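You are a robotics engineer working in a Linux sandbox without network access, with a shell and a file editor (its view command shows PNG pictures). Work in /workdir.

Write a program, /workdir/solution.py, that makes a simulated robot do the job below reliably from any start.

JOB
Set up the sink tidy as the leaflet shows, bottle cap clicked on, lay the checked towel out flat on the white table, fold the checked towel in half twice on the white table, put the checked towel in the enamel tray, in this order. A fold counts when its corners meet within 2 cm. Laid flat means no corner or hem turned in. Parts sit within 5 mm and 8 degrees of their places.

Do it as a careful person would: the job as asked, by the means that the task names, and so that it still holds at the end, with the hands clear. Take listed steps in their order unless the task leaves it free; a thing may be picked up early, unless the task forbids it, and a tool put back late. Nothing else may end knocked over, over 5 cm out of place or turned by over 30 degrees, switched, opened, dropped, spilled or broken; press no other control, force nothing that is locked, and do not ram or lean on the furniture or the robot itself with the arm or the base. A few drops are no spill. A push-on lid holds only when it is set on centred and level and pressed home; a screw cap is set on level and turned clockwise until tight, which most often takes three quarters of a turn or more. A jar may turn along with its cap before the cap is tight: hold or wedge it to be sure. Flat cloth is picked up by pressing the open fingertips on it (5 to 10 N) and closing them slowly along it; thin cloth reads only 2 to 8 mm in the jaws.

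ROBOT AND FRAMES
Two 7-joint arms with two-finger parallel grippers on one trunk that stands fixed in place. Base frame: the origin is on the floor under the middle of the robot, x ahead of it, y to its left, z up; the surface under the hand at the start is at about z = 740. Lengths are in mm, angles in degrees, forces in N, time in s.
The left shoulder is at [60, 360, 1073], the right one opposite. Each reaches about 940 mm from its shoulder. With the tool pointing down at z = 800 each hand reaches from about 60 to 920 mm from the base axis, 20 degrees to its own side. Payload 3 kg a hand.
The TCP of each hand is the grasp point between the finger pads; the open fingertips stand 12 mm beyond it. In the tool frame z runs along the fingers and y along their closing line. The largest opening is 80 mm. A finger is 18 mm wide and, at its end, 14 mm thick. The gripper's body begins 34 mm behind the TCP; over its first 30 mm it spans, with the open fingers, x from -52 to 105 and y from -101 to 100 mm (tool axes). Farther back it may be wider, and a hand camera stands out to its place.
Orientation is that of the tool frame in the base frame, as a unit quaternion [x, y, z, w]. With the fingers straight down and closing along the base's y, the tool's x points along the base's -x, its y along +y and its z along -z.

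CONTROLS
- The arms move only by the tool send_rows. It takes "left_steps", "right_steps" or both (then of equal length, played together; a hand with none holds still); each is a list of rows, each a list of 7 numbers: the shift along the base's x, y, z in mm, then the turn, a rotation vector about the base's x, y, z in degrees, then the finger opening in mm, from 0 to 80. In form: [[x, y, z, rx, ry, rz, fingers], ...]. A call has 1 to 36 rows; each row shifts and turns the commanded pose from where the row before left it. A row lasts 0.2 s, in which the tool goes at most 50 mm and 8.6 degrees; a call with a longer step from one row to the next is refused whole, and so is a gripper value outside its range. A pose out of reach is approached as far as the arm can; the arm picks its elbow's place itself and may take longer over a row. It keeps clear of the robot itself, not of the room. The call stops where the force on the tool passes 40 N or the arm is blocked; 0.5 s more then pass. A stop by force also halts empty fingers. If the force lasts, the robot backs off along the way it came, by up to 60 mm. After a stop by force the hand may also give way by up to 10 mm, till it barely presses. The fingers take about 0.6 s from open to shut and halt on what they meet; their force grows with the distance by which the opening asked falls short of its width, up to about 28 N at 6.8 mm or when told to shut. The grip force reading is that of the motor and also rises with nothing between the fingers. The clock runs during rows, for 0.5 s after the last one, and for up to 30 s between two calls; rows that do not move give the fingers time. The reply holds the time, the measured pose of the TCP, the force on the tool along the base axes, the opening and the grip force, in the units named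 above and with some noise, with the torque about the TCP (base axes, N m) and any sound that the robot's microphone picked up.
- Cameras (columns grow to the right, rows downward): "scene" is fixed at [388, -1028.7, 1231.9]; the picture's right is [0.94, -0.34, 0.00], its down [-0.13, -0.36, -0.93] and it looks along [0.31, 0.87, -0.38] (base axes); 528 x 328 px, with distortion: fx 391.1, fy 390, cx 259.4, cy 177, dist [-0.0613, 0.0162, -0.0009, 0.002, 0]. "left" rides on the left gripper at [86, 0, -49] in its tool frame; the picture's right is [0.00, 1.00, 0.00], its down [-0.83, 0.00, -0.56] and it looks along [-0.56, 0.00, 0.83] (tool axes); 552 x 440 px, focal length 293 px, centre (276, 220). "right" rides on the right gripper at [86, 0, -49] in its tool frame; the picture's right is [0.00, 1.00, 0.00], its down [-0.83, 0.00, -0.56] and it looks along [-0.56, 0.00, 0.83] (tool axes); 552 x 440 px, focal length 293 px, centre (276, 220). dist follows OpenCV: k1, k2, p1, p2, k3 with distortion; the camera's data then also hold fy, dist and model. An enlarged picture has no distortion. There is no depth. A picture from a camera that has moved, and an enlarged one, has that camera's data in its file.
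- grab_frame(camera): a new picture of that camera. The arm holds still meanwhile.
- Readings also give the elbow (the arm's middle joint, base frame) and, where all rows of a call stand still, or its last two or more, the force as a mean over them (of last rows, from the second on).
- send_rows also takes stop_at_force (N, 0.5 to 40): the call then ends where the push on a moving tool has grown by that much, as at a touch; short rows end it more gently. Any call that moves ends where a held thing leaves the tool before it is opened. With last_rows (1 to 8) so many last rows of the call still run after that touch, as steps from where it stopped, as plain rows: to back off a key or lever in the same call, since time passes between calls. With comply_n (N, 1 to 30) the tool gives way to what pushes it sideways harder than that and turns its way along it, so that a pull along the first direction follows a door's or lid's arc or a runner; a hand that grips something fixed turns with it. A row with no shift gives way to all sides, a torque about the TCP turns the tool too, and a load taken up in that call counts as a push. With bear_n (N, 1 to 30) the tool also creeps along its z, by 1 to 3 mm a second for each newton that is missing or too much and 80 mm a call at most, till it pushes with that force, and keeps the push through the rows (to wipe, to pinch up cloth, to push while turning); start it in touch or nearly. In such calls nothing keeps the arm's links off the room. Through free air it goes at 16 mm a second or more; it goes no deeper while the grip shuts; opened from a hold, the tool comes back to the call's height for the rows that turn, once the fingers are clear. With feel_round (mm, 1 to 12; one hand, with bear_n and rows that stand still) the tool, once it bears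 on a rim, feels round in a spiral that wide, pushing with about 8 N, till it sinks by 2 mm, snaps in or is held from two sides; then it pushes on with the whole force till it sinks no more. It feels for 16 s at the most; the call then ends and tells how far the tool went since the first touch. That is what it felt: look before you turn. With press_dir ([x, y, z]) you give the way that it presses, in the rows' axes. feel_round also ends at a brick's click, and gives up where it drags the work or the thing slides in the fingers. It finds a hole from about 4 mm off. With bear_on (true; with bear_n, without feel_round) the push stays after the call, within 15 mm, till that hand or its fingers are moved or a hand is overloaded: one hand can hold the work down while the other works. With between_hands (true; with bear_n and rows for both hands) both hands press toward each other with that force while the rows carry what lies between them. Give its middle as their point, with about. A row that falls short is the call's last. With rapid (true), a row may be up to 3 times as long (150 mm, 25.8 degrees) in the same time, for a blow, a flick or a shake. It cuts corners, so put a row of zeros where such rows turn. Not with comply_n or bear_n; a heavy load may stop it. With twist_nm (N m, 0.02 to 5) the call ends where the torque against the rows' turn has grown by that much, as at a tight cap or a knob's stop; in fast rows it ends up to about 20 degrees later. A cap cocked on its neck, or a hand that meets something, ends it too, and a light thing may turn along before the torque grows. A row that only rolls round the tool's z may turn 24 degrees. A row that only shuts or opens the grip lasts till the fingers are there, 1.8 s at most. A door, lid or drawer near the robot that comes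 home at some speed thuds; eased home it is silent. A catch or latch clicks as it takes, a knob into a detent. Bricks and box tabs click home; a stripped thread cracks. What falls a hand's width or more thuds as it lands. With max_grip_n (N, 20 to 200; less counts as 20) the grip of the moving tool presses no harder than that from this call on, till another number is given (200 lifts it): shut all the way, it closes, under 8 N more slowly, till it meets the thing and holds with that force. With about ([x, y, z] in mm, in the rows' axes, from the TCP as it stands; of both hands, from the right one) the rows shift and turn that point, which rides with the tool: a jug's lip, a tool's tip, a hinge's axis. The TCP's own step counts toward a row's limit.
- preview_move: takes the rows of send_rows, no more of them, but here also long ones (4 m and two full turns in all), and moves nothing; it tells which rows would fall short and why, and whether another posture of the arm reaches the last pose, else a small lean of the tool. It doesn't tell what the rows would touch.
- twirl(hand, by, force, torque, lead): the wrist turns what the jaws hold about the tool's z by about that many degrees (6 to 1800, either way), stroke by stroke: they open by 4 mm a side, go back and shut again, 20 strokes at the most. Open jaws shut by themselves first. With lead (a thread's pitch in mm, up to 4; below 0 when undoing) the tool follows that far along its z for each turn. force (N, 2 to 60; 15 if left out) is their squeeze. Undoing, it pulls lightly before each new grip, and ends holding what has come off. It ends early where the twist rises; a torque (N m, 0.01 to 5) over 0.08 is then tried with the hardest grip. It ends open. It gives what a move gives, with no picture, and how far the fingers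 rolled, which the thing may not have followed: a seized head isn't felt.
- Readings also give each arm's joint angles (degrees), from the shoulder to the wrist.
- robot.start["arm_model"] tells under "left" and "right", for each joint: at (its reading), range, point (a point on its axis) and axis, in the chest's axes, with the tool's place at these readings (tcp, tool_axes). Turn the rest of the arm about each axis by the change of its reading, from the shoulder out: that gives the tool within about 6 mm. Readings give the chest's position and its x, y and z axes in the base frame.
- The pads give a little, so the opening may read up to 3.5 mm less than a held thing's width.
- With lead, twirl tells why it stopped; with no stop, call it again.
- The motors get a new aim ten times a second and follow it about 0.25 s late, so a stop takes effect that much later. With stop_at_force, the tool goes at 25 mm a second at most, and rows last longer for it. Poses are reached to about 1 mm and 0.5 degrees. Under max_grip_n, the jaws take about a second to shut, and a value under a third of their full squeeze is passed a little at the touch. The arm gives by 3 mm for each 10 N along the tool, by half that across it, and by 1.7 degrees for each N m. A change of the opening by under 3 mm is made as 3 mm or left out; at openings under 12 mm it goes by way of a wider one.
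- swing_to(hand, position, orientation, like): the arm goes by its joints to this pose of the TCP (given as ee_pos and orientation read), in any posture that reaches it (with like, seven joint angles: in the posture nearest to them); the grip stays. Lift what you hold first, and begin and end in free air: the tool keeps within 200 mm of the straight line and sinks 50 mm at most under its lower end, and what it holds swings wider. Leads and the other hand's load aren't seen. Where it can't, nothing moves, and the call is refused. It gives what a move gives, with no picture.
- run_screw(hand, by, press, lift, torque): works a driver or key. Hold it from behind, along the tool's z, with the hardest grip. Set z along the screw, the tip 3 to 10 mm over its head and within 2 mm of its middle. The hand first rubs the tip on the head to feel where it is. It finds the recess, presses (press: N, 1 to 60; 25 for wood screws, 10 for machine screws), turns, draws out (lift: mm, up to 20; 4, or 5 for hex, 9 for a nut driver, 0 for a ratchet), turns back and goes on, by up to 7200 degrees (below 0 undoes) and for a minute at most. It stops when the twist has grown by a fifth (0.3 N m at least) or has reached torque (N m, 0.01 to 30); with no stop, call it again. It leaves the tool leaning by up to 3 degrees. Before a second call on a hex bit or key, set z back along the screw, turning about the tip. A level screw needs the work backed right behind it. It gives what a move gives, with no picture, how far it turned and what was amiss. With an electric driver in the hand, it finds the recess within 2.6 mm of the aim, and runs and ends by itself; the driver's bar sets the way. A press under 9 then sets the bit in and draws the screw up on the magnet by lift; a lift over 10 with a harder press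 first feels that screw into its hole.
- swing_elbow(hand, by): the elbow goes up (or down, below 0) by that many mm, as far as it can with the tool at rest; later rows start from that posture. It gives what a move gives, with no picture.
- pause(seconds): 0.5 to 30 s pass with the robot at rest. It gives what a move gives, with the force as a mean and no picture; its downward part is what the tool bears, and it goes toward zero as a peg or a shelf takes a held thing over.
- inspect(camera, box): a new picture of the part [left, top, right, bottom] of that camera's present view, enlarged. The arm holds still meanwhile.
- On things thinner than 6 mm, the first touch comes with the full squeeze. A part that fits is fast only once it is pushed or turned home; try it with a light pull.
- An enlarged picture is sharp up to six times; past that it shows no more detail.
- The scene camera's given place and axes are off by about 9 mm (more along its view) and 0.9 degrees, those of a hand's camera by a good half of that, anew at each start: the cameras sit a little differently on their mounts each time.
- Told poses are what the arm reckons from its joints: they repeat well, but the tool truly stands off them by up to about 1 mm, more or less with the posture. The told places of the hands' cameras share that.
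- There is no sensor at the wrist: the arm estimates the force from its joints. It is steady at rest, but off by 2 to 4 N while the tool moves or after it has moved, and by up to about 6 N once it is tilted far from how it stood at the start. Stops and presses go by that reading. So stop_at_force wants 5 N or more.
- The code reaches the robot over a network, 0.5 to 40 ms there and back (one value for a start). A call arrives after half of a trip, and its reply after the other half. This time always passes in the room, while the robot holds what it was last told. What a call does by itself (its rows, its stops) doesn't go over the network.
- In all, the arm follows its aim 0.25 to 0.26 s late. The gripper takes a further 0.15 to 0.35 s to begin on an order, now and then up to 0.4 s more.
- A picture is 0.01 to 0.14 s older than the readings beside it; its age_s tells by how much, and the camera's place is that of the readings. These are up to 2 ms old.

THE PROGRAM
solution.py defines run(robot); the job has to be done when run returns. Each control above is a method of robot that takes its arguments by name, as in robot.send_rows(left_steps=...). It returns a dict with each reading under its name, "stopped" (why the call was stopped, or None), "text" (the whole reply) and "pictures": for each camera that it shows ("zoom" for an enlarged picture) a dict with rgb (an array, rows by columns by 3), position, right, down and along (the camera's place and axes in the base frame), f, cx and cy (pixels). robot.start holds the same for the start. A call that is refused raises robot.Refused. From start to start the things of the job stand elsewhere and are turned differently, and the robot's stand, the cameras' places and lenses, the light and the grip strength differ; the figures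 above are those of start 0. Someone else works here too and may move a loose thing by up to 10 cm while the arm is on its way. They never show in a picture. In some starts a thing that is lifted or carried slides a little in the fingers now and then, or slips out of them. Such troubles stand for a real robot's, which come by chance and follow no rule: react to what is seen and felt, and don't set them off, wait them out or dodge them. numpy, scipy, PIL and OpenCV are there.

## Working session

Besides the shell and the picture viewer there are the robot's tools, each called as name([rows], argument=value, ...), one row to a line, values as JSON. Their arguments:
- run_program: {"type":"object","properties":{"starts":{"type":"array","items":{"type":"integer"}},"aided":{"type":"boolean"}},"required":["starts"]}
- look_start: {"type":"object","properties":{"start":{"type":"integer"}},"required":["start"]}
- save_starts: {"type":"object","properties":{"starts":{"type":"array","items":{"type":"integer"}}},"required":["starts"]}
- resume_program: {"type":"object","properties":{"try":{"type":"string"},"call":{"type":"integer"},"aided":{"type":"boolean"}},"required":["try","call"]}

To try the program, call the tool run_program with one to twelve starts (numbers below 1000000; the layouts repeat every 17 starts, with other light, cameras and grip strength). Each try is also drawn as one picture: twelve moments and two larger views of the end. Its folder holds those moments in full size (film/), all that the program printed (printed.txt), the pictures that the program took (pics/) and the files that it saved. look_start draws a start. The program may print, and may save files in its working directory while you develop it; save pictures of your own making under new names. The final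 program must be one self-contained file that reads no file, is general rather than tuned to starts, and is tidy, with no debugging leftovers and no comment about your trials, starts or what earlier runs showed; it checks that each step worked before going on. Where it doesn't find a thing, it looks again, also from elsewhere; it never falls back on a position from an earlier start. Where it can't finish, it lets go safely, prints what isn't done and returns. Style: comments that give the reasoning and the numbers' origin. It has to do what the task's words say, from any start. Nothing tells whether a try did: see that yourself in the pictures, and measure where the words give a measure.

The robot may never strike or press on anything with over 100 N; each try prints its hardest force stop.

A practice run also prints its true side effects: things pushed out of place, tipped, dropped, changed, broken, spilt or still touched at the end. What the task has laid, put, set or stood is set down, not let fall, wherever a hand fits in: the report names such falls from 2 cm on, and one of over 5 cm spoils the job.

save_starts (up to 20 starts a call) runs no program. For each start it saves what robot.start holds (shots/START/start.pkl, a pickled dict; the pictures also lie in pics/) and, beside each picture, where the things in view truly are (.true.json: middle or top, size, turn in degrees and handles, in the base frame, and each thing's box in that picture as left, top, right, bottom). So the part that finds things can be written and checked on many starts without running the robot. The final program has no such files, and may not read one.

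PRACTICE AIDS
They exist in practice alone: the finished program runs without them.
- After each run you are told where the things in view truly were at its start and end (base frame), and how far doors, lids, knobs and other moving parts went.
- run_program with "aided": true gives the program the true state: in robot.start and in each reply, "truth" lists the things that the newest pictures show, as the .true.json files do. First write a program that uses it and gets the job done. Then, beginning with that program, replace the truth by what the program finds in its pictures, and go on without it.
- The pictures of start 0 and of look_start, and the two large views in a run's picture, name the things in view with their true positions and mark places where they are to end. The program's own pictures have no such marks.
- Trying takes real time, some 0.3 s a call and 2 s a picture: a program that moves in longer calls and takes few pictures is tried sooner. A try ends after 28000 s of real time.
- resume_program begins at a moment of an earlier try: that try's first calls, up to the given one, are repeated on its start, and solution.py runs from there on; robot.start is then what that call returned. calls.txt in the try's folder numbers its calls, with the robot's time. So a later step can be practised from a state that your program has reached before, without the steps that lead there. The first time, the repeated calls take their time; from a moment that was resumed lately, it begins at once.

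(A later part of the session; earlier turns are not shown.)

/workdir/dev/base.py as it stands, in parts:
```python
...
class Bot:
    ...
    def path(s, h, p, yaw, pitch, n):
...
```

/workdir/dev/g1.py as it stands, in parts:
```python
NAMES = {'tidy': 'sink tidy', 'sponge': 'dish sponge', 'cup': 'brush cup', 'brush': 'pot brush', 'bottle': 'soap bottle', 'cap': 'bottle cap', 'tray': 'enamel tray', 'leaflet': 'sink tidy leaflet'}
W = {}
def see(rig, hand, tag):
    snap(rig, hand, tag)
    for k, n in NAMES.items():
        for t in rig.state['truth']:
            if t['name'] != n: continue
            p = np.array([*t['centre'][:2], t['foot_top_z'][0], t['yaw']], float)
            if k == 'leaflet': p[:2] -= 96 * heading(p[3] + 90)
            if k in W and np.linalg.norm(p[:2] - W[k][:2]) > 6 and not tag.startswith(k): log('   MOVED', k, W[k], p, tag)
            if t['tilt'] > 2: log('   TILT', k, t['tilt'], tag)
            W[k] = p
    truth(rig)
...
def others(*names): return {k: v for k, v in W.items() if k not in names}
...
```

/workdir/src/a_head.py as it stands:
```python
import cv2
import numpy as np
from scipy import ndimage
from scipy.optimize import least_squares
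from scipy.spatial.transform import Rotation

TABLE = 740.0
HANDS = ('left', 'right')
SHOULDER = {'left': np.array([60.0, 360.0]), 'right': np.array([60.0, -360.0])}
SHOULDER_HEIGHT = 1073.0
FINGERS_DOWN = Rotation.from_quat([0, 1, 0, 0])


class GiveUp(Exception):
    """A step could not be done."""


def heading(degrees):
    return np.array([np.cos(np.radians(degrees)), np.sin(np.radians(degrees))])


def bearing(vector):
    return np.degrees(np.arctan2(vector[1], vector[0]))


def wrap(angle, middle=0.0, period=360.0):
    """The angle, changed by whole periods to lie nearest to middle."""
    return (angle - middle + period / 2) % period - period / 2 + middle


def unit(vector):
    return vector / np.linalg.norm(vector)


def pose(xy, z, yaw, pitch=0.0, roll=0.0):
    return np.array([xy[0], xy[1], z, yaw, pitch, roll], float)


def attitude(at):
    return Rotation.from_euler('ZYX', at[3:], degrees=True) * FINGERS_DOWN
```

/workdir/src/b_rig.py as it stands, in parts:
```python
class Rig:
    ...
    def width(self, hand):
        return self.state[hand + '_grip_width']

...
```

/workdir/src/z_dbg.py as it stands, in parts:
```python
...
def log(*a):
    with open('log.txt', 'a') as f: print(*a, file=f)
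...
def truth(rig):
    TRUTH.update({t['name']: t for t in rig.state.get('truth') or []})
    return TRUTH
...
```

View /workdir/tmp/a.png

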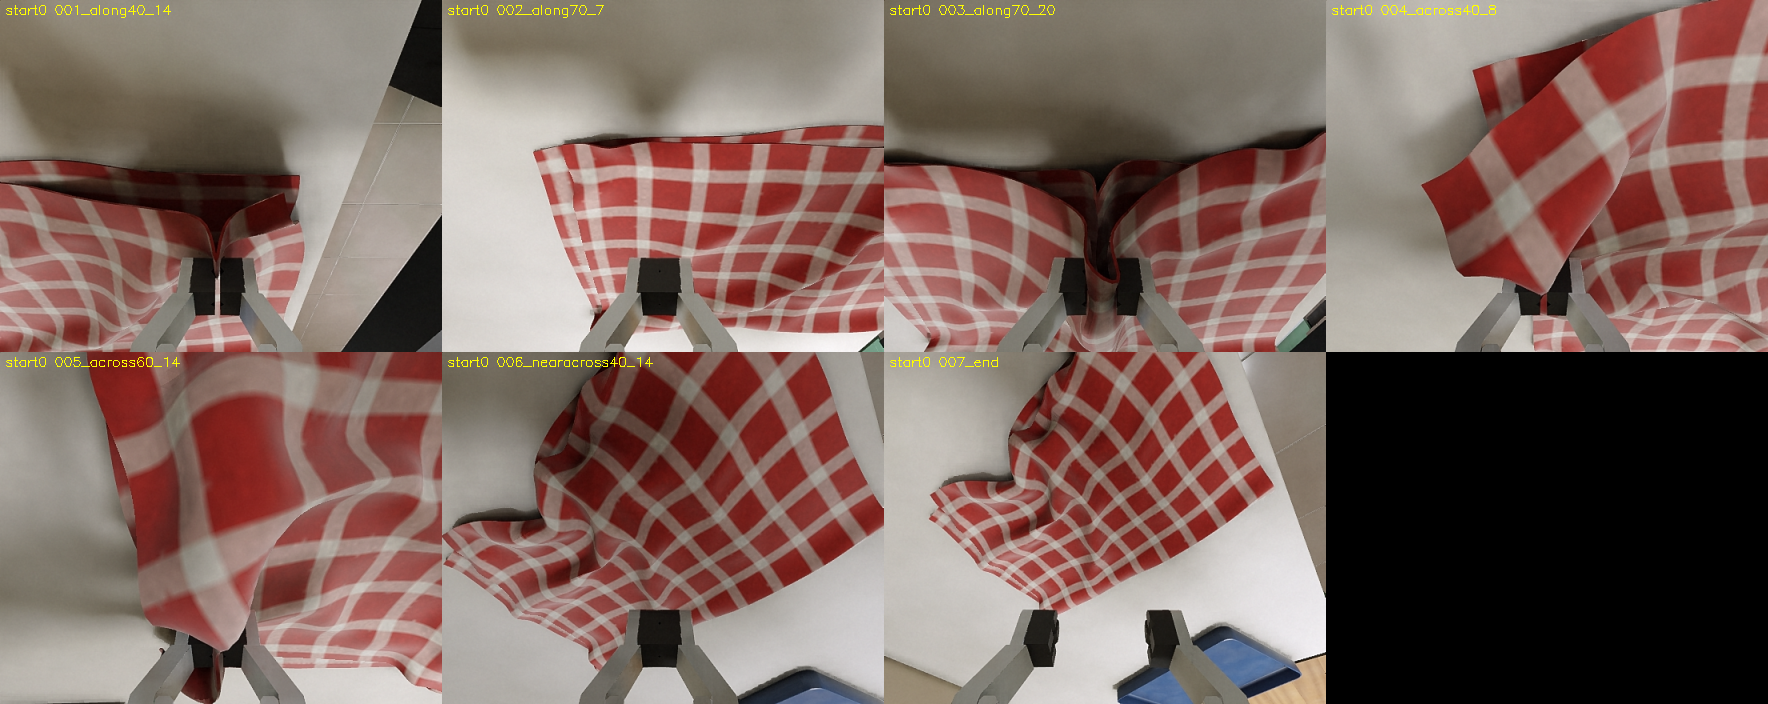

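```bash
cd /workdir; cat > src/c1_shapes.py <<'E'
# A thing's place is (x, y, z of its foot, yaw, pitch, roll). Round things are given by their outline
# (radius, height) from the foot up, the others by length, width and height.
PROFILES = {
    'cup': [(26.7, 0), (26.7, 66)],
    'brush': [(17, 0), (18, 16), (21, 18), (21, 28), (17, 36), (8, 46), (7.5, 64), (11, 74), (15, 84), (14.5, 92),
              (10, 99), (4, 101)],
    'bottle': [(27, 0), (27, 82), (11, 100), (11, 114)],
    'cap': [(15, 0), (15, 19), (5, 20), (5, 27)]}
BLOCKS = {'tidy': (156, 110, 32), 'sponge': (84, 23, 58), 'tray': (235, 320, 28)}
HOLES, HOLE_RADIUS = ((-39, -16), (39, -16)), 28.0
SLOT, SLOT_SIZE = (0, 36), (88, 25.5)
LEAFLET_LEAN = 0.5  # mm back for each mm up


def axes_of(place):
    return Rotation.from_euler('ZYX', place[3:], degrees=True).as_matrix()


def to_base(place, points):
    return points @ axes_of(place).T + place[:3]


def to_own(place, points):
    return (points - place[:3]) @ axes_of(place)


def grid(xs, ys, zs):
    return np.array(np.meshgrid(xs, ys, zs)).reshape(3, -1).T


def circle(count):
    return heading(np.arange(count) * 360 / count).T


def distance_to(name, place, points):
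    """Signed distances of points from a thing."""
    x, y, up = np.moveaxis(to_own(place, points), -1, 0)
    if name in PROFILES:
        outline = np.array(PROFILES[name], float)
        chain = np.vstack([[0, 0], outline, [0, outline[-1, 1]]])
        out = np.hypot(x, y)
        gaps = []
        for (r, h), (dr, dh) in zip(chain, np.diff(chain, axis=0)):
            share = np.clip(((out - r) * dr + (up - h) * dh) / (dr * dr + dh * dh), 0, 1)
            gaps.append(np.hypot(out - r - share * dr, up - h - share * dh))
        inside = out < np.interp(up, outline[:, 1], outline[:, 0], left=0, right=0)
        return np.min(gaps, axis=0) * np.where(inside, -1, 1)
    if name == 'leaflet':  # its place is the middle of its lower edge; an A3 sheet
        beyond = np.array([np.abs(x) - 210, (LEAFLET_LEAN * up - y) * 0.9, up - 265])
    else:
        length, width, top = BLOCKS[name]
        beyond = np.array([np.abs(x) - length / 2, np.abs(y) - width / 2, np.abs(up - top / 2) - top / 2])
    return np.linalg.norm(np.maximum(beyond, 0), axis=0) + np.minimum(beyond.max(axis=0), 0)


def line_edge(start, end, margin):
    """Rows of (point, direction) along a straight edge, its ends left out."""
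    start, end = np.array(start, float), np.array(end, float)
    length = np.linalg.norm(end - start)
    way = (end - start) / length
    return [np.r_[start + s * way, way] for s in np.arange(margin, length - margin + 0.1, max(3, length / 40))]


def ring_edge(middle, radius, height, directions):
    return [np.r_[middle + radius * d, height, -d[1], d[0], 0] for d in directions]


def frame_edges(middle, size, height):
    corners = [np.r_[np.add(middle, np.multiply(size, sign) / 2), height]
               for sign in ((-1, -1), (1, -1), (1, 1), (-1, 1))]
    return [row for k in range(4) for row in line_edge(corners[k - 1], corners[k], 4)]


def block_outline(size, eye, margin):
    """The edges of a box between a face that the eye sees and one that it does not."""
    middle, half = np.array([0, 0, size[2] / 2]), np.array(size) / 2
    rows = []
    for along, a, b in ((0, 1, 2), (1, 2, 0), (2, 0, 1)):
        for sign_a, sign_b in ((-1, -1), (-1, 1), (1, -1), (1, 1)):
            if (sign_a * (eye - middle)[a] > half[a]) != (sign_b * (eye - middle)[b] > half[b]):
                ends = np.tile(half, (2, 1))
                ends[:, [a, b]] *= sign_a, sign_b
                ends[0, along] *= -1
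                rows += line_edge(*(ends + middle), margin)
    return rows


def round_outline(profile, eye):
    """Where the lines of sight graze a turned thing: on its flanks, and on the rings where flanks meet."""
    outline = np.array(profile, float)
    steps = np.diff(outline, axis=0)
    normals = np.vstack([[0, -1], [unit(np.array([dh, -dr])) for dr, dh in steps], [0, 1]])
    rows = []
    for start, step, (out, up) in zip(outline, steps, normals[1:]):
        count = int(np.ceil(np.linalg.norm(step) / 4))
        for radius, height in start + np.outer((np.arange(count) + 0.5) / count, step):
            cosine = (radius - up * (eye[2] - height) / out) / max(np.hypot(*eye[:2]), 1e-6)
            for side in (-1, 1) if abs(cosine) < 1 else ():
                d = heading(bearing(eye) + side * np.degrees(np.arccos(cosine)))
                rows.append(np.r_[radius * d, height, unit(np.r_[step[0] * d, step[1]])])
    for k, (radius, height) in enumerate(outline):
        around = circle(int(radius * 2.2))
        seen = [out * (around @ eye[:2] - radius) + up * (eye[2] - height) > 0 for out, up in normals[k:k + 2]]
        if normals[k + 1, 1] > normals[k, 1]:
            rows += ring_edge(np.zeros(2), radius, height, around[seen[0] != seen[1]])
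    return rows


def edges_of(name, eye):
    """Rows of (point, direction), in the thing's frame, of the edges that show from the eye."""
    if name == 'tidy':
        length, width, top = BLOCKS[name]
        rows = frame_edges((0, 0), (length, width), top) + frame_edges(SLOT, SLOT_SIZE, top)
        rows += [row for hole in HOLES for row in ring_edge(np.array(hole), HOLE_RADIUS, top, circle(48))]
    elif name in BLOCKS:
        rows = block_outline(BLOCKS[name], eye, 25 if name == 'tray' else 5)
    else:
        rows = round_outline(PROFILES[name], eye)
    return np.array(rows)
E
cat > src/c2_view.py <<'E'
class View:
    """A picture of a hand's camera."""

    def __init__(self, picture, opening, mount):
        self.rgb = picture['rgb'].astype(np.float32)
        self.focal, self.centre = picture['f'], np.array([picture['cx'], picture['cy']]) - 0.5
        self.told_eye = np.array(picture['position'], float)
        self.told_axes = np.array([picture['right'], picture['down'], picture['along']], float).T
        self.tone = np.log(cv2.GaussianBlur(self.rgb, (0, 0), 0.7) + 40)
        self.correct(mount)
        self.free = self.outside_fingers(opening)

    def correct(self, mount):
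        """The mount is the camera's true shift (mm) and turn (degrees) from its told place, in its own axes."""
        self.eye = self.told_eye + self.told_axes @ mount[:3]
        self.axes = self.told_axes @ Rotation.from_rotvec(mount[3:], degrees=True).as_matrix()

    def project(self, points):
        seen = (points - self.eye) @ self.axes
        return seen[..., :2] / np.maximum(seen[..., 2:], 1) * self.focal + self.centre

    def rays(self, pixels):
        return np.c_[(pixels - self.centre) / self.focal, np.ones(len(pixels))] @ self.axes.T

    def outside_fingers(self, opening):
        free = np.ones(self.rgb.shape[:2], np.float32)
        free[:3] = free[-3:] = free[:, :3] = free[:, -3:] = 0
        for side in (-1, 1):
            finger = np.vstack([grid([-14, 14], side * (opening / 2 + np.array([-4, 19])), [16, -12]),
                                grid([-16, 16], side * (opening / 2 + np.array([4, 42])), [-36])])
            hull = self.project(((finger - CAMERA_AT) @ CAMERA_AXES) @ self.told_axes.T + self.told_eye)
            cv2.fillConvexPoly(free, cv2.convexHull(hull.astype(np.int32)), 0)
        return free

    def shows(self, points, things):
        """Which points are in the picture, and hidden neither by the fingers nor by the things."""
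        shown = sample(self.free, self.project(points)[None])[0] > 0.99
        toward = self.eye - points
        toward /= np.linalg.norm(toward, axis=1, keepdims=True)
        sight = points[:, None] + toward[:, None] * np.arange(7, 150, 5)[:, None]
        for name, (place, margin) in things.items():
            shown &= distance_to(name, place, sight).min(axis=1) > margin
        return shown

    def contrast(self, pixels, normals):
        """How sharply the colour changes across the normals, at the pixels."""
        return np.linalg.norm(sample(self.tone, pixels + 0.6 * normals) - sample(self.tone, pixels - 0.6 * normals),
                              axis=-1)


def sample(image, pixels):
    pixels = pixels.astype(np.float32)
    return cv2.remap(image, pixels[..., 0], pixels[..., 1], cv2.INTER_LINEAR)


def match_edges(view, name, place, others, span):
    """Pairs the thing's edge points with the picture's edges. A wide span looks for one shift of the whole
    outline, a narrow one searches across each edge. Gives rows of (own point, pixel, normal, contrast)."""
    edges = edges_of(name, to_own(place, view.eye))
    points = to_base(place, edges[:, :3])
    shown = view.shows(points, {**{other: (at, 2.0) for other, at in others.items()}, name: (place, -0.8)})
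    if shown.sum() < 8:
        return np.empty((0, 8))
    edges, points = edges[shown], points[shown]
    pixels = view.project(points)
    along = view.project(points + edges[:, 3:] @ axes_of(place).T) - pixels
    along /= np.linalg.norm(along, axis=1, keepdims=True) + 1e-9
    normals = along[:, ::-1] * [1, -1]
    if span > 6:
        shifts = grid(*[np.arange(-span, span + 1)] * 2, [0])[:, :2]
        score = np.sqrt(view.contrast(pixels[:, None] + shifts, normals[:, None])).mean(axis=0)
        return np.c_[edges[:, :3], pixels + shifts[score.argmax()], normals, np.ones(len(pixels))]
    offsets = np.arange(-span - 0.5, span + 0.6, 0.5)
    across = pixels[:, None] + offsets[:, None] * normals[:, None]
    contrast = sum(view.contrast(across + k * along[:, None], normals[:, None]) for k in (-1.2, 0, 1.2)) / 3
    before, at, after = contrast[:, :-2], contrast[:, 1:-1], contrast[:, 2:]
    peaks = np.where((at > before) & (at >= after), at * np.exp(-(offsets[1:-1] / span) ** 2), 0)
    best = np.arange(len(peaks)), peaks.argmax(axis=1)
    fine = 0.25 * (before - after)[best] / np.minimum((before - 2 * at + after)[best], -1e-6)
    found = pixels + (offsets[1:-1][best[1]] + np.clip(fine, -0.3, 0.3))[:, None] * normals
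    return np.c_[edges[:, :3], found, normals, np.where(peaks[best] > 0, at[best], 0)]


def fit(name, place, views, others, free, spans=(9, 4, 2.5, 2), mount=None):
    """Fits the free components of a thing's place to the edges in the views, and the camera's mount if one
    is given (it is changed in place). Gives the place and the share of the outline that was met."""
    place, free = place.copy(), list(free)
    for span in spans:
        matches = [match_edges(view, name, place, others, span) for view in views]
        weights = np.minimum(np.concatenate(matches)[:, 7] / 0.25, 1)
        if len(weights) < 15:
            return place, 0.0
        first = place[free]

        def misses(values):
            place[free] = values[:len(free)]
            if mount is not None:
                mount[:] = values[len(free):]
                for view in views:
                    view.correct(mount)
            return np.concatenate([((view.project(to_base(place, m[:, :3])) - m[:, 3:5]) * m[:, 5:7]).sum(axis=1)
                                   for view, m in zip(views, matches)])

        def cost(values):
            miss = misses(values)
            # The small terms hold what the pictures leave open; mounts are off by about 3 mm and 0.3 degrees.
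            return np.r_[weights * miss / (1 + (miss / (0.25 * span)) ** 2) ** 0.25,
                         (values[:len(free)] - first) * 0.02,
                         values[len(free):] / np.repeat([3, 0.3], 3) if mount is not None else []]

        miss = misses(least_squares(cost, np.r_[first, mount if mount is not None else []], max_nfev=15).x)
    return place, float(np.mean((np.abs(miss) < 1.3) & (weights > 0.25)))
E
python3 - <<'E'
s=open('/workdir/src/a_head.py').read()
s=s.replace("\n\nclass GiveUp","""CAMERA_AT = np.array([86.0, 0.0, -49.0])
CAMERA_AXES = np.array([[0, 1, 0], [-0.8255, 0, -0.5644], [-0.5644, 0, 0.8255]]).T  # right, down, along


class GiveUp""",1).replace("1, 0, 0])\n\nCAM","1, 0, 0])\nCAM")
open('/workdir/src/a_head.py','w').write(s)
E
cat > dev/lib.py <<'E'
import glob,pickle,os,sys,time
for f in ['a_head']+[os.path.basename(g)[:-3] for g in sorted(glob.glob('/workdir/src/c*.py'))]:
    exec(compile(open(f'/workdir/src/{f}.py').read(),f,'exec'))
np.set_printoptions(precision=2,suppress=True,linewidth=170)
NAMES = {'tidy': 'sink tidy', 'sponge': 'dish sponge', 'cup': 'brush cup', 'brush': 'pot brush', 'bottle': 'soap bottle', 'cap': 'bottle cap', 'tray': 'enamel tray', 'leaflet': 'sink tidy leaflet'}
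def load(pat, mounts=None):
    out=[]
    for f in sorted(glob.glob(pat)):
        d=pickle.load(open(f,'rb')); s=d['state']
        h=min(HANDS,key=lambda h:np.linalg.norm(np.subtract(s[h+'_ee_pos'],d['pic']['position'])))
        v=View(d['pic'],s[h+'_grip_width'],mounts[h] if mounts else np.zeros(6)); v.hand=h; v.file=f; v.state=s; v.T={}; v.truth={t['name']:t for t in d['truth'] or []}
        for k,n in NAMES.items():
            t=v.truth.get(n)
            if t:
                p=np.array([*t['centre'][:2],t['foot_top_z'][0],t['yaw'],0,0],float)
                if k=='leaflet': p[:2]-=96*heading(p[3]+90)
                v.T[k]=p
        out.append(v)
    return out
def draw(v,name,place,others={},zoom=3,size=130):
    e=edges_of(name,to_own(place,v.eye)); P=to_base(place,e[:,:3]); sh=v.shows(P,{**{o:(a,2.0) for o,a in others.items()},name:(place,-0.8)})
    p=v.project(P); c=(p.min(0)+p.max(0))/2-size/2
    M=np.array([[zoom,0,-c[0]*zoom],[0,zoom,-c[1]*zoom]])
    im=cv2.warpAffine(np.ascontiguousarray((v.rgb*(0.6+0.4*v.free[...,None]))[:,:,::-1]).astype(np.uint8),M,(int(size*zoom),)*2,flags=cv2.INTER_CUBIC)
    for q,s in zip((p-c)*zoom,sh):
        if s: cv2.circle(im,tuple(np.round(q).astype(int)),1,(255,0,255),-1)
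    return im
def show(ims,cols):
    ims=list(ims)
    while len(ims)%cols: ims.append(ims[0]*0)
    cv2.imwrite('/workdir/tmp/a.png',np.vstack([np.hstack(ims[i:i+cols]) for i in range(0,len(ims),cols)]))
def mounts_of(run):
    f=run+'/mounts.npy'
    if os.path.exists(f): return dict(zip(HANDS,np.load(f)))
    M={}
    for h,n in (('left','tray'),('right','tidy')):
        V=load(f'{run}/*_{n}_orbit.pkl'); M[h]=np.zeros(6)
        if not V: continue
        T={}; [T.update(v.T) for v in V]
        t0=time.process_time()
        p,q=fit(n,T[n]+[2,-2,0,1,0,0],V,{k:T[k] for k in T if k!=n},(0,1,3),(16,9,4,2.5,2,2),M[h])
        print(run,n,len(V),'err',(p-T[n])[[0,1,3]],'q',round(q,2),'mount',M[h],round(time.process_time()-t0,1))
    np.save(f,[M[h] for h in HANDS]); return M
E
cat > tmp/t.py <<'E'
exec(open('/workdir/dev/lib.py').read())
for r in sorted(glob.glob('runs/017_*')):
    if os.path.exists(r+'/mounts.npy'): os.remove(r+'/mounts.npy')
    mounts_of(r)
ims=[]
r='runs/017_start0'; M=mounts_of(r)
for n,sz in (('tidy',260),('tray',420)):
    for v in load(f'{r}/*_{n}_orbit.pkl',M): ims.append(draw(v,n,v.T[n],{k:v.T[k] for k in v.T if k!=n},440/sz,sz)[:439,:439])
show(ims,4)
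E
python3 tmp/t.py
```

```text
runs/017_start0 tray 4 err [-1.57 -1.98 -0.22] q 0.92 mount [-8.74 13.48  3.33 -0.13 -0.18  0.03] 0.2
runs/017_start0 tidy 4 err [-0.93 -0.05 -0.06] q 0.98 mount [ 1.43 -4.35 -9.47 -0.1  -0.   -0.01] 0.5
runs/017_start10 tray 4 err [ 0.59 -0.64  0.42] q 0.89 mount [ 1.   13.96  0.13 -0.48  0.06  0.02] 0.2
runs/017_start10 tidy 4 err [-0.45 -0.27  0.37] q 0.98 mount [ 2.22  1.02  2.73 -0.52  0.18  0.12] 0.4
runs/017_start13 tray 4 err [ 0.31 -0.7  -0.13] q 0.94 mount [  2.22   6.09 -14.05  -0.32   0.17   0.07] 0.3
runs/017_start13 tidy 4 err [-0.04  0.04  0.18] q 0.99 mount [-2.9   0.2   5.26 -0.12 -0.23 -0.1 ] 0.5
runs/017_start14 tray 4 err [-0.68 -0.91 -0.22] q 0.96 mount [-5.54 15.61  2.85 -0.72 -0.5  -0.23] 0.3
runs/017_start14 tidy 4 err [-0.17 -0.08  0.33] q 0.97 mount [ 1.33 -2.5  -0.09 -0.03  0.05  0.02] 0.4
runs/017_start2 tray 4 err [-0.23 -1.01  0.43] q 0.97 mount [-0.8  16.96  0.54 -0.33  0.27  0.19] 0.2
runs/017_start2 tidy 4 err [-0.04  0.7  -0.12] q 0.98 mount [-0.56 -1.64 -5.39 -0.24 -0.16 -0.12] 0.5
runs/017_start5 tray 4 err [-1.15 -1.72 -0.1 ] q 0.98 mount [ 2.    2.88 -6.    0.49  0.03  0.01] 0.3
runs/017_start5 tidy 4 err [-0.65 -0.34 -0.57] q 0.97 mount [-2.66 -1.97  0.45  0.28 -0.21 -0.06] 0.5
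```

View /workdir/tmp/a.png

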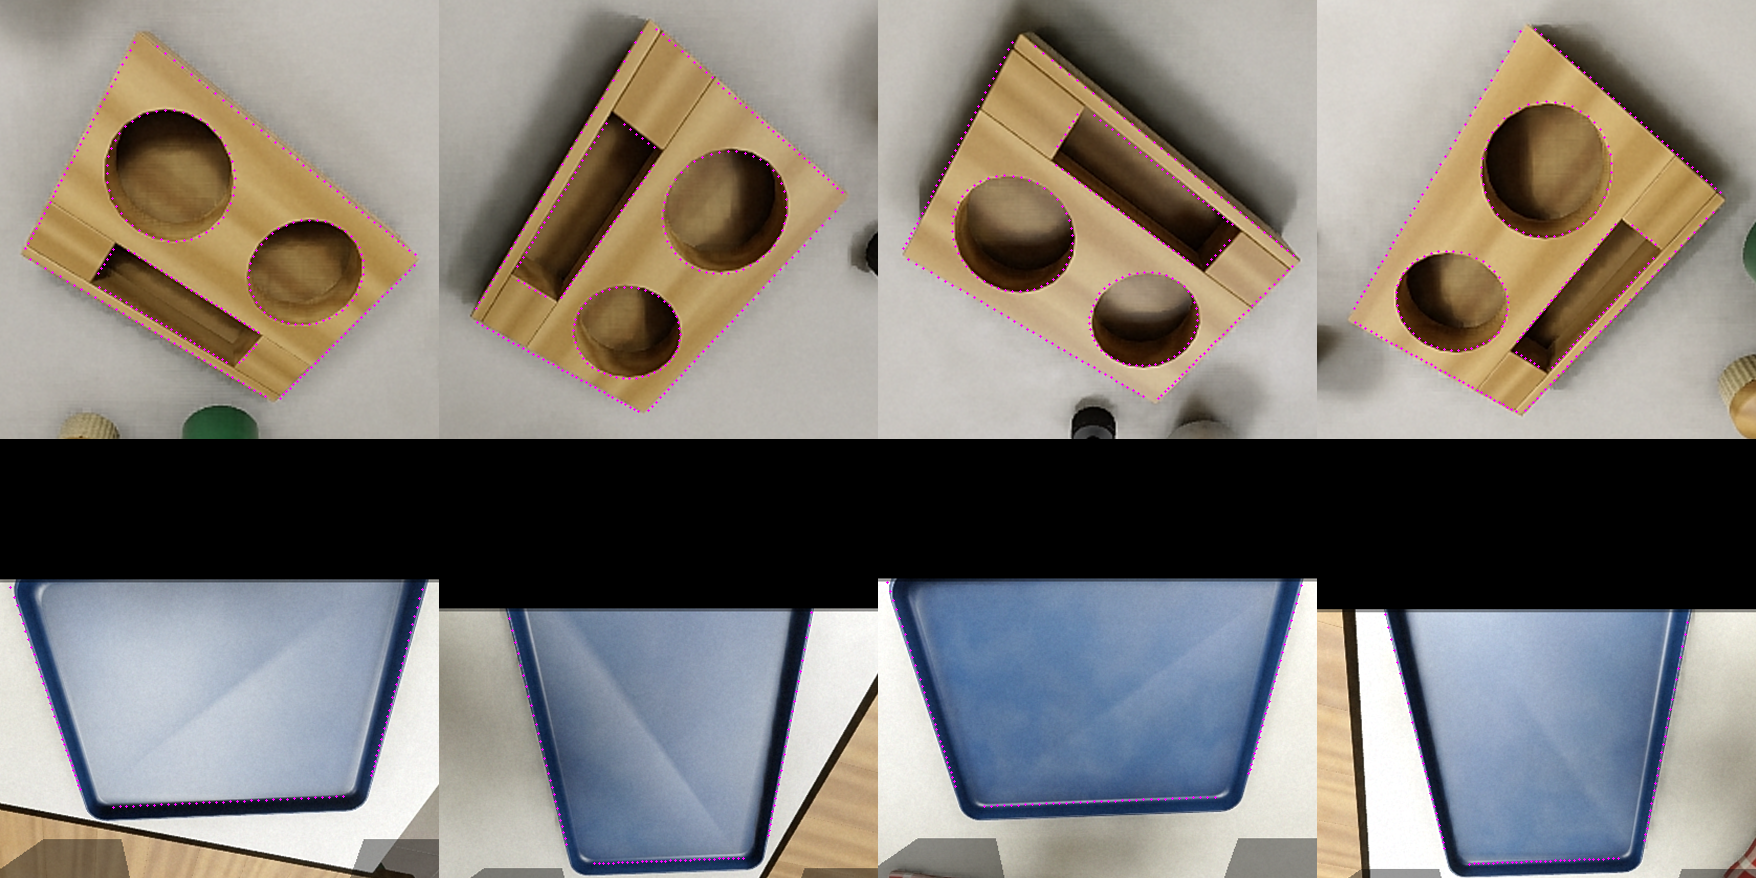

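```bash
cd /workdir; cat > tmp/t.py <<'E'
exec(open('/workdir/dev/lib.py').read())
ims=[]
r='runs/017_start0'; M=mounts_of(r)
for n,sz in (('sponge',190),('cup',170),('brush',170),('bottle',190),('cap',70)):
    V=load(f'{r}/*_{n}_orbit.pkl',M)[:2]+load(f'{r}/*_{n}_hover.pkl',M)+load(f'{r}/*_{n}_over.pkl',M)
    for k,v in enumerate(V):
        s=sz*(1,1,1.3,2.0 if n!='cap' else 3)[k]
        ims.append(draw(v,n,v.T[n],{k:v.T[k] for k in v.T if k!=n},380/s,s)[:379,:379])
show([ims[c*4+r] for r in range(4) for c in range(5)],5)
E
python3 tmp/t.py
```

```text
(no output)
```

View /workdir/tmp/a.png

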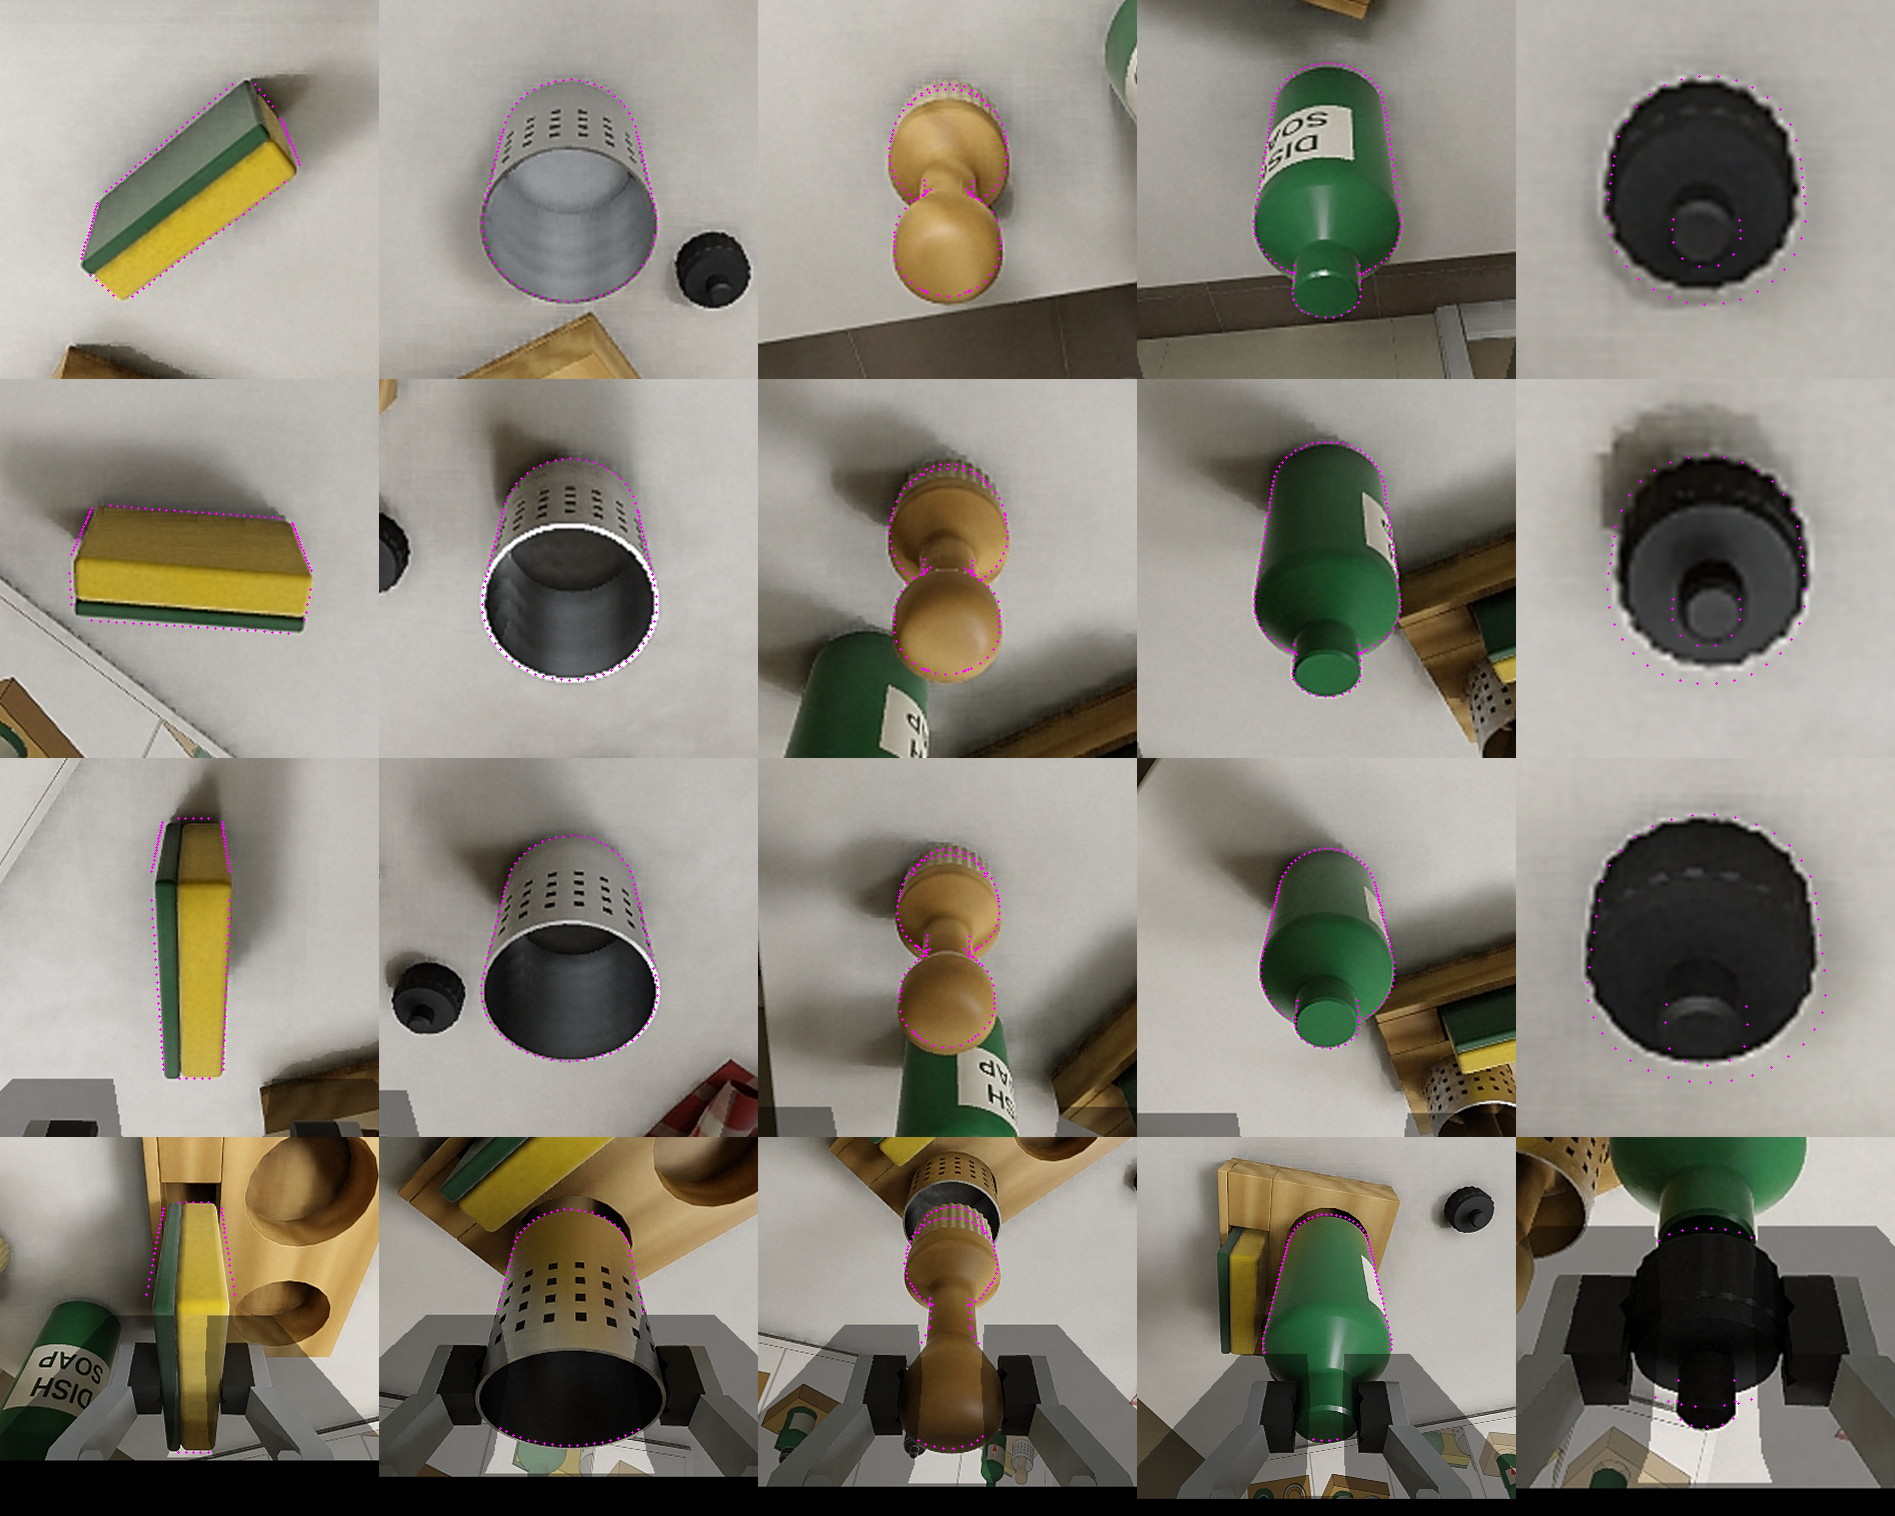

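```bash
cd /workdir; python3 - <<'E'
s=open('src/c2_view.py').read()
s=s.replace("grid([-14, 14], side * (opening / 2 + np.array([-4, 19])), [16, -12])","grid([-11, 11], side * (opening / 2 + np.array([-1.5, 17])), [13, -12])").replace("grid([-16, 16], side * (opening / 2 + np.array([4, 42])), [-36])","grid([-14, 14], side * (opening / 2 + np.array([6, 42])), [-36])")
open('src/c2_view.py','w').write(s)
s=open('src/c1_shapes.py').read()
s=s.replace("""        rows = round_outline(PROFILES[name], eye)
""","""        rows = round_outline(PROFILES[name], eye)
    if name == 'cup':  # the rim's inner edge shows far better than its outer one
        top = PROFILES[name][-1][1]
        rows = [row for row in rows if row[2] < top] + ring_edge(np.zeros(2), CUP_BORE, top, circle(60))
""").replace("SLOT, SLOT_SIZE","CUP_BORE = 25.4\nSLOT, SLOT_SIZE",1).replace("'cap': [(15, 0), (15, 19), (5, 20), (5, 27)]","'cap': [(14.5, 0), (14.5, 13), (13, 16), (4.5, 18), (4.5, 27)]")
open('src/c1_shapes.py','w').write(s)
E
cat > tmp/t.py <<'E'
exec(open('/workdir/dev/lib.py').read())
runs=['runs/017_start%d'%k for k in (0,2,10,14)]
def score(n,data):
    tot=[]
    for v,p,o in data:
        e=edges_of(n,to_own(p,v.eye)); P=to_base(p,e[:,:3]); sh=v.shows(P,{n:(p,-0.8)}); e=e[sh];P=P[sh]
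        px=v.project(P); al=v.project(P+e[:,3:]@axes_of(p).T)-px; al/=np.linalg.norm(al,axis=1,keepdims=True)+1e-9
        tot.append(np.sqrt(v.contrast(px[:,None],(al[:,::-1]*[1,-1])[:,None])).mean())
    return np.mean(tot)
for n in ('cup','brush','bottle','cap','sponge'):
  sets=[]
  for r in runs:
    M=mounts_of(r); sets.append(load(f'{r}/*_{n}_orbit.pkl',M)+load(f'{r}/*_{n}_hover.pkl',M)+load(f'{r}/*_{n}_open.pkl',M))
  for it in range(2):
    data=[];errs=[]
    for V in sets:
        T=V[0].T; o={k:T[k] for k in T if k!=n}
        p,q=fit(n,T[n],V,o,(0,1,3) if n=='sponge' else (0,1),(3,2,2)); errs.append([*(p-T[n])[[0,1,3]],q]); data+=[(v,p,o) for v in V]
    if it: print(n,np.array(errs).round(2).tolist()); break
    if n=='sponge':
        x=np.array(BLOCKS[n],float); put=lambda x:BLOCKS.__setitem__(n,tuple(x)); idx=range(3)
    else:
        x=np.r_[np.array(PROFILES[n],float).ravel(),CUP_BORE]
        def put(x):
            global CUP_BORE
            PROFILES[n]=[tuple(r) for r in x[:-1].reshape(-1,2)]
            if n=='cup': CUP_BORE=x[-1]
        idx=[i for i in range(len(x)-(n!='cup')) if i!=1]
    put(x); best=score(n,data)
    for st in (1,0.5,0.25):
      for rep in range(2):
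        for i in idx:
            for d in (st,-st):
                while True:
                    y=x.copy(); y[i]+=d
                    if n!='sponge' and (np.diff(y[1:-1:2])<0.5).any(): break
                    put(y); s=score(n,data)
                    if s>best+1e-4: best=s;x=y
                    else: break
    put(x); print(n,round(best,3),x.tolist())
E
time python3 tmp/t.py
```

```text
cup 0.544 [26.7, 0.0, 25.45, 66.5, 25.9]
cup [[-0.02, -0.13, 0.0, 0.76], [0.57, 0.2, 0.0, 0.81], [-0.78, -1.24, 0.0, 0.87], [-0.29, 0.02, 0.0, 0.73]]
brush 0.464 [19.5, 0.0, 20.0, 15.5, 20.0, 16.0, 21.0, 35.5, 19.0, 36.0, 9.5, 46.0, 9.0, 58.5, 9.0, 72.75, 14.75, 83.75, 14.5, 96.25, 11.25, 100.0, 4.0, 101.0, 25.9]
brush [[0.13, -0.07, 0.0, 0.93], [0.59, 0.75, 0.0, 0.89], [0.11, 0.2, 0.0, 0.86], [-0.28, 0.56, 0.0, 0.89]]
bottle 0.492 [26.0, 0.0, 26.5, 83.75, 10.25, 100.25, 10.75, 114.25, 25.9]
bottle [[-0.08, -0.24, 0.0, 0.92], [0.12, 0.27, 0.0, 0.93], [0.31, -0.09, 0.0, 0.82], [-0.37, -0.4, 0.0, 0.84]]
cap 0.775 [14.25, 0.0, 14.75, 13.0, 13.0, 17.0, 11.25, 18.5, 3.5, 28.0, 25.9]
cap [[-0.86, -0.3, 0.0, 0.9], [-0.06, 0.59, 0.0, 0.95], [0.05, 0.26, 0.0, 0.85], [0.1, 0.5, 0.0, 0.85]]
sponge 0.443 [84.0, 22.25, 57.25]
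sponge [[-1.25, 0.82, -0.64, 0.87], [0.38, 0.54, 0.28, 0.84], [-0.91, -0.99, -0.02, 0.79], [0.58, 0.79, 0.67, 0.76]]
real	0m25.167s
user	0m25.256s
sys	0m0.104s
```

```bash
cd /workdir; python3 - <<'E'
import re
s=open('src/c1_shapes.py').read()
a=s.index("PROFILES = {"); b=s.index("HOLES,")
s=s[:a]+"""PROFILES = {
    'cup': [(26.8, 0), (26.8, 66)],
    'brush': [(19.5, 0), (20, 16), (21, 34), (18, 37), (9, 46), (9, 72), (14.7, 84), (14.5, 95), (11, 100), (4, 101)],
    'bottle': [(26.3, 0), (26.5, 83.5), (10.7, 100), (10.7, 114)],
    'cap': [(14.4, 0), (14.6, 13), (13, 17), (4.5, 19), (4.5, 27)]}
BLOCKS = {'tidy': (156, 110, 32), 'sponge': (84, 22.4, 57.4), 'tray': (235, 320, 28)}
"""+s[b:]
s=s.replace("CUP_BORE = 25.4","CUP_BORE = 25.7")
open('src/c1_shapes.py','w').write(s)
E
cat > tmp/t.py <<'E'
exec(open('/workdir/dev/lib.py').read())
ims=[];ims2=[]
for f in ('runs/017_start0/064_pass.pkl','runs/017_start5/064_pass.pkl','runs/017_start13/061_pleated.pkl'):
    v=load(f)[0]; c=np.array(v.truth['checked towel']['own_corners']); m=c.mean(0)
    X,Y=np.meshgrid(m[0]+np.arange(-220,220),m[1]+np.arange(-300,300),indexing='ij')
    im=sample(v.rgb,v.project(np.dstack([X,Y,X*0+742])))
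    g=v.rgb.mean(2); w=np.median(v.rgb[g>np.percentile(g,60)],axis=0); n=im/w
    red=(n[...,0]-n[...,1])/(n.sum(2)+0.05)
    im=np.ascontiguousarray(im[:,:,::-1]).astype(np.uint8)
    for p in c: cv2.circle(im,(int(p[1]-m[1]+300),int(p[0]-m[0]+220)),3,(255,0,0),-1)
    ims.append(im); ims2.append(cv2.applyColorMap(np.clip(red*1200+30,0,255).astype(np.uint8),cv2.COLORMAP_JET))
show(ims+ims2,3)
E
python3 tmp/t.py
```

```text
(no output)
```

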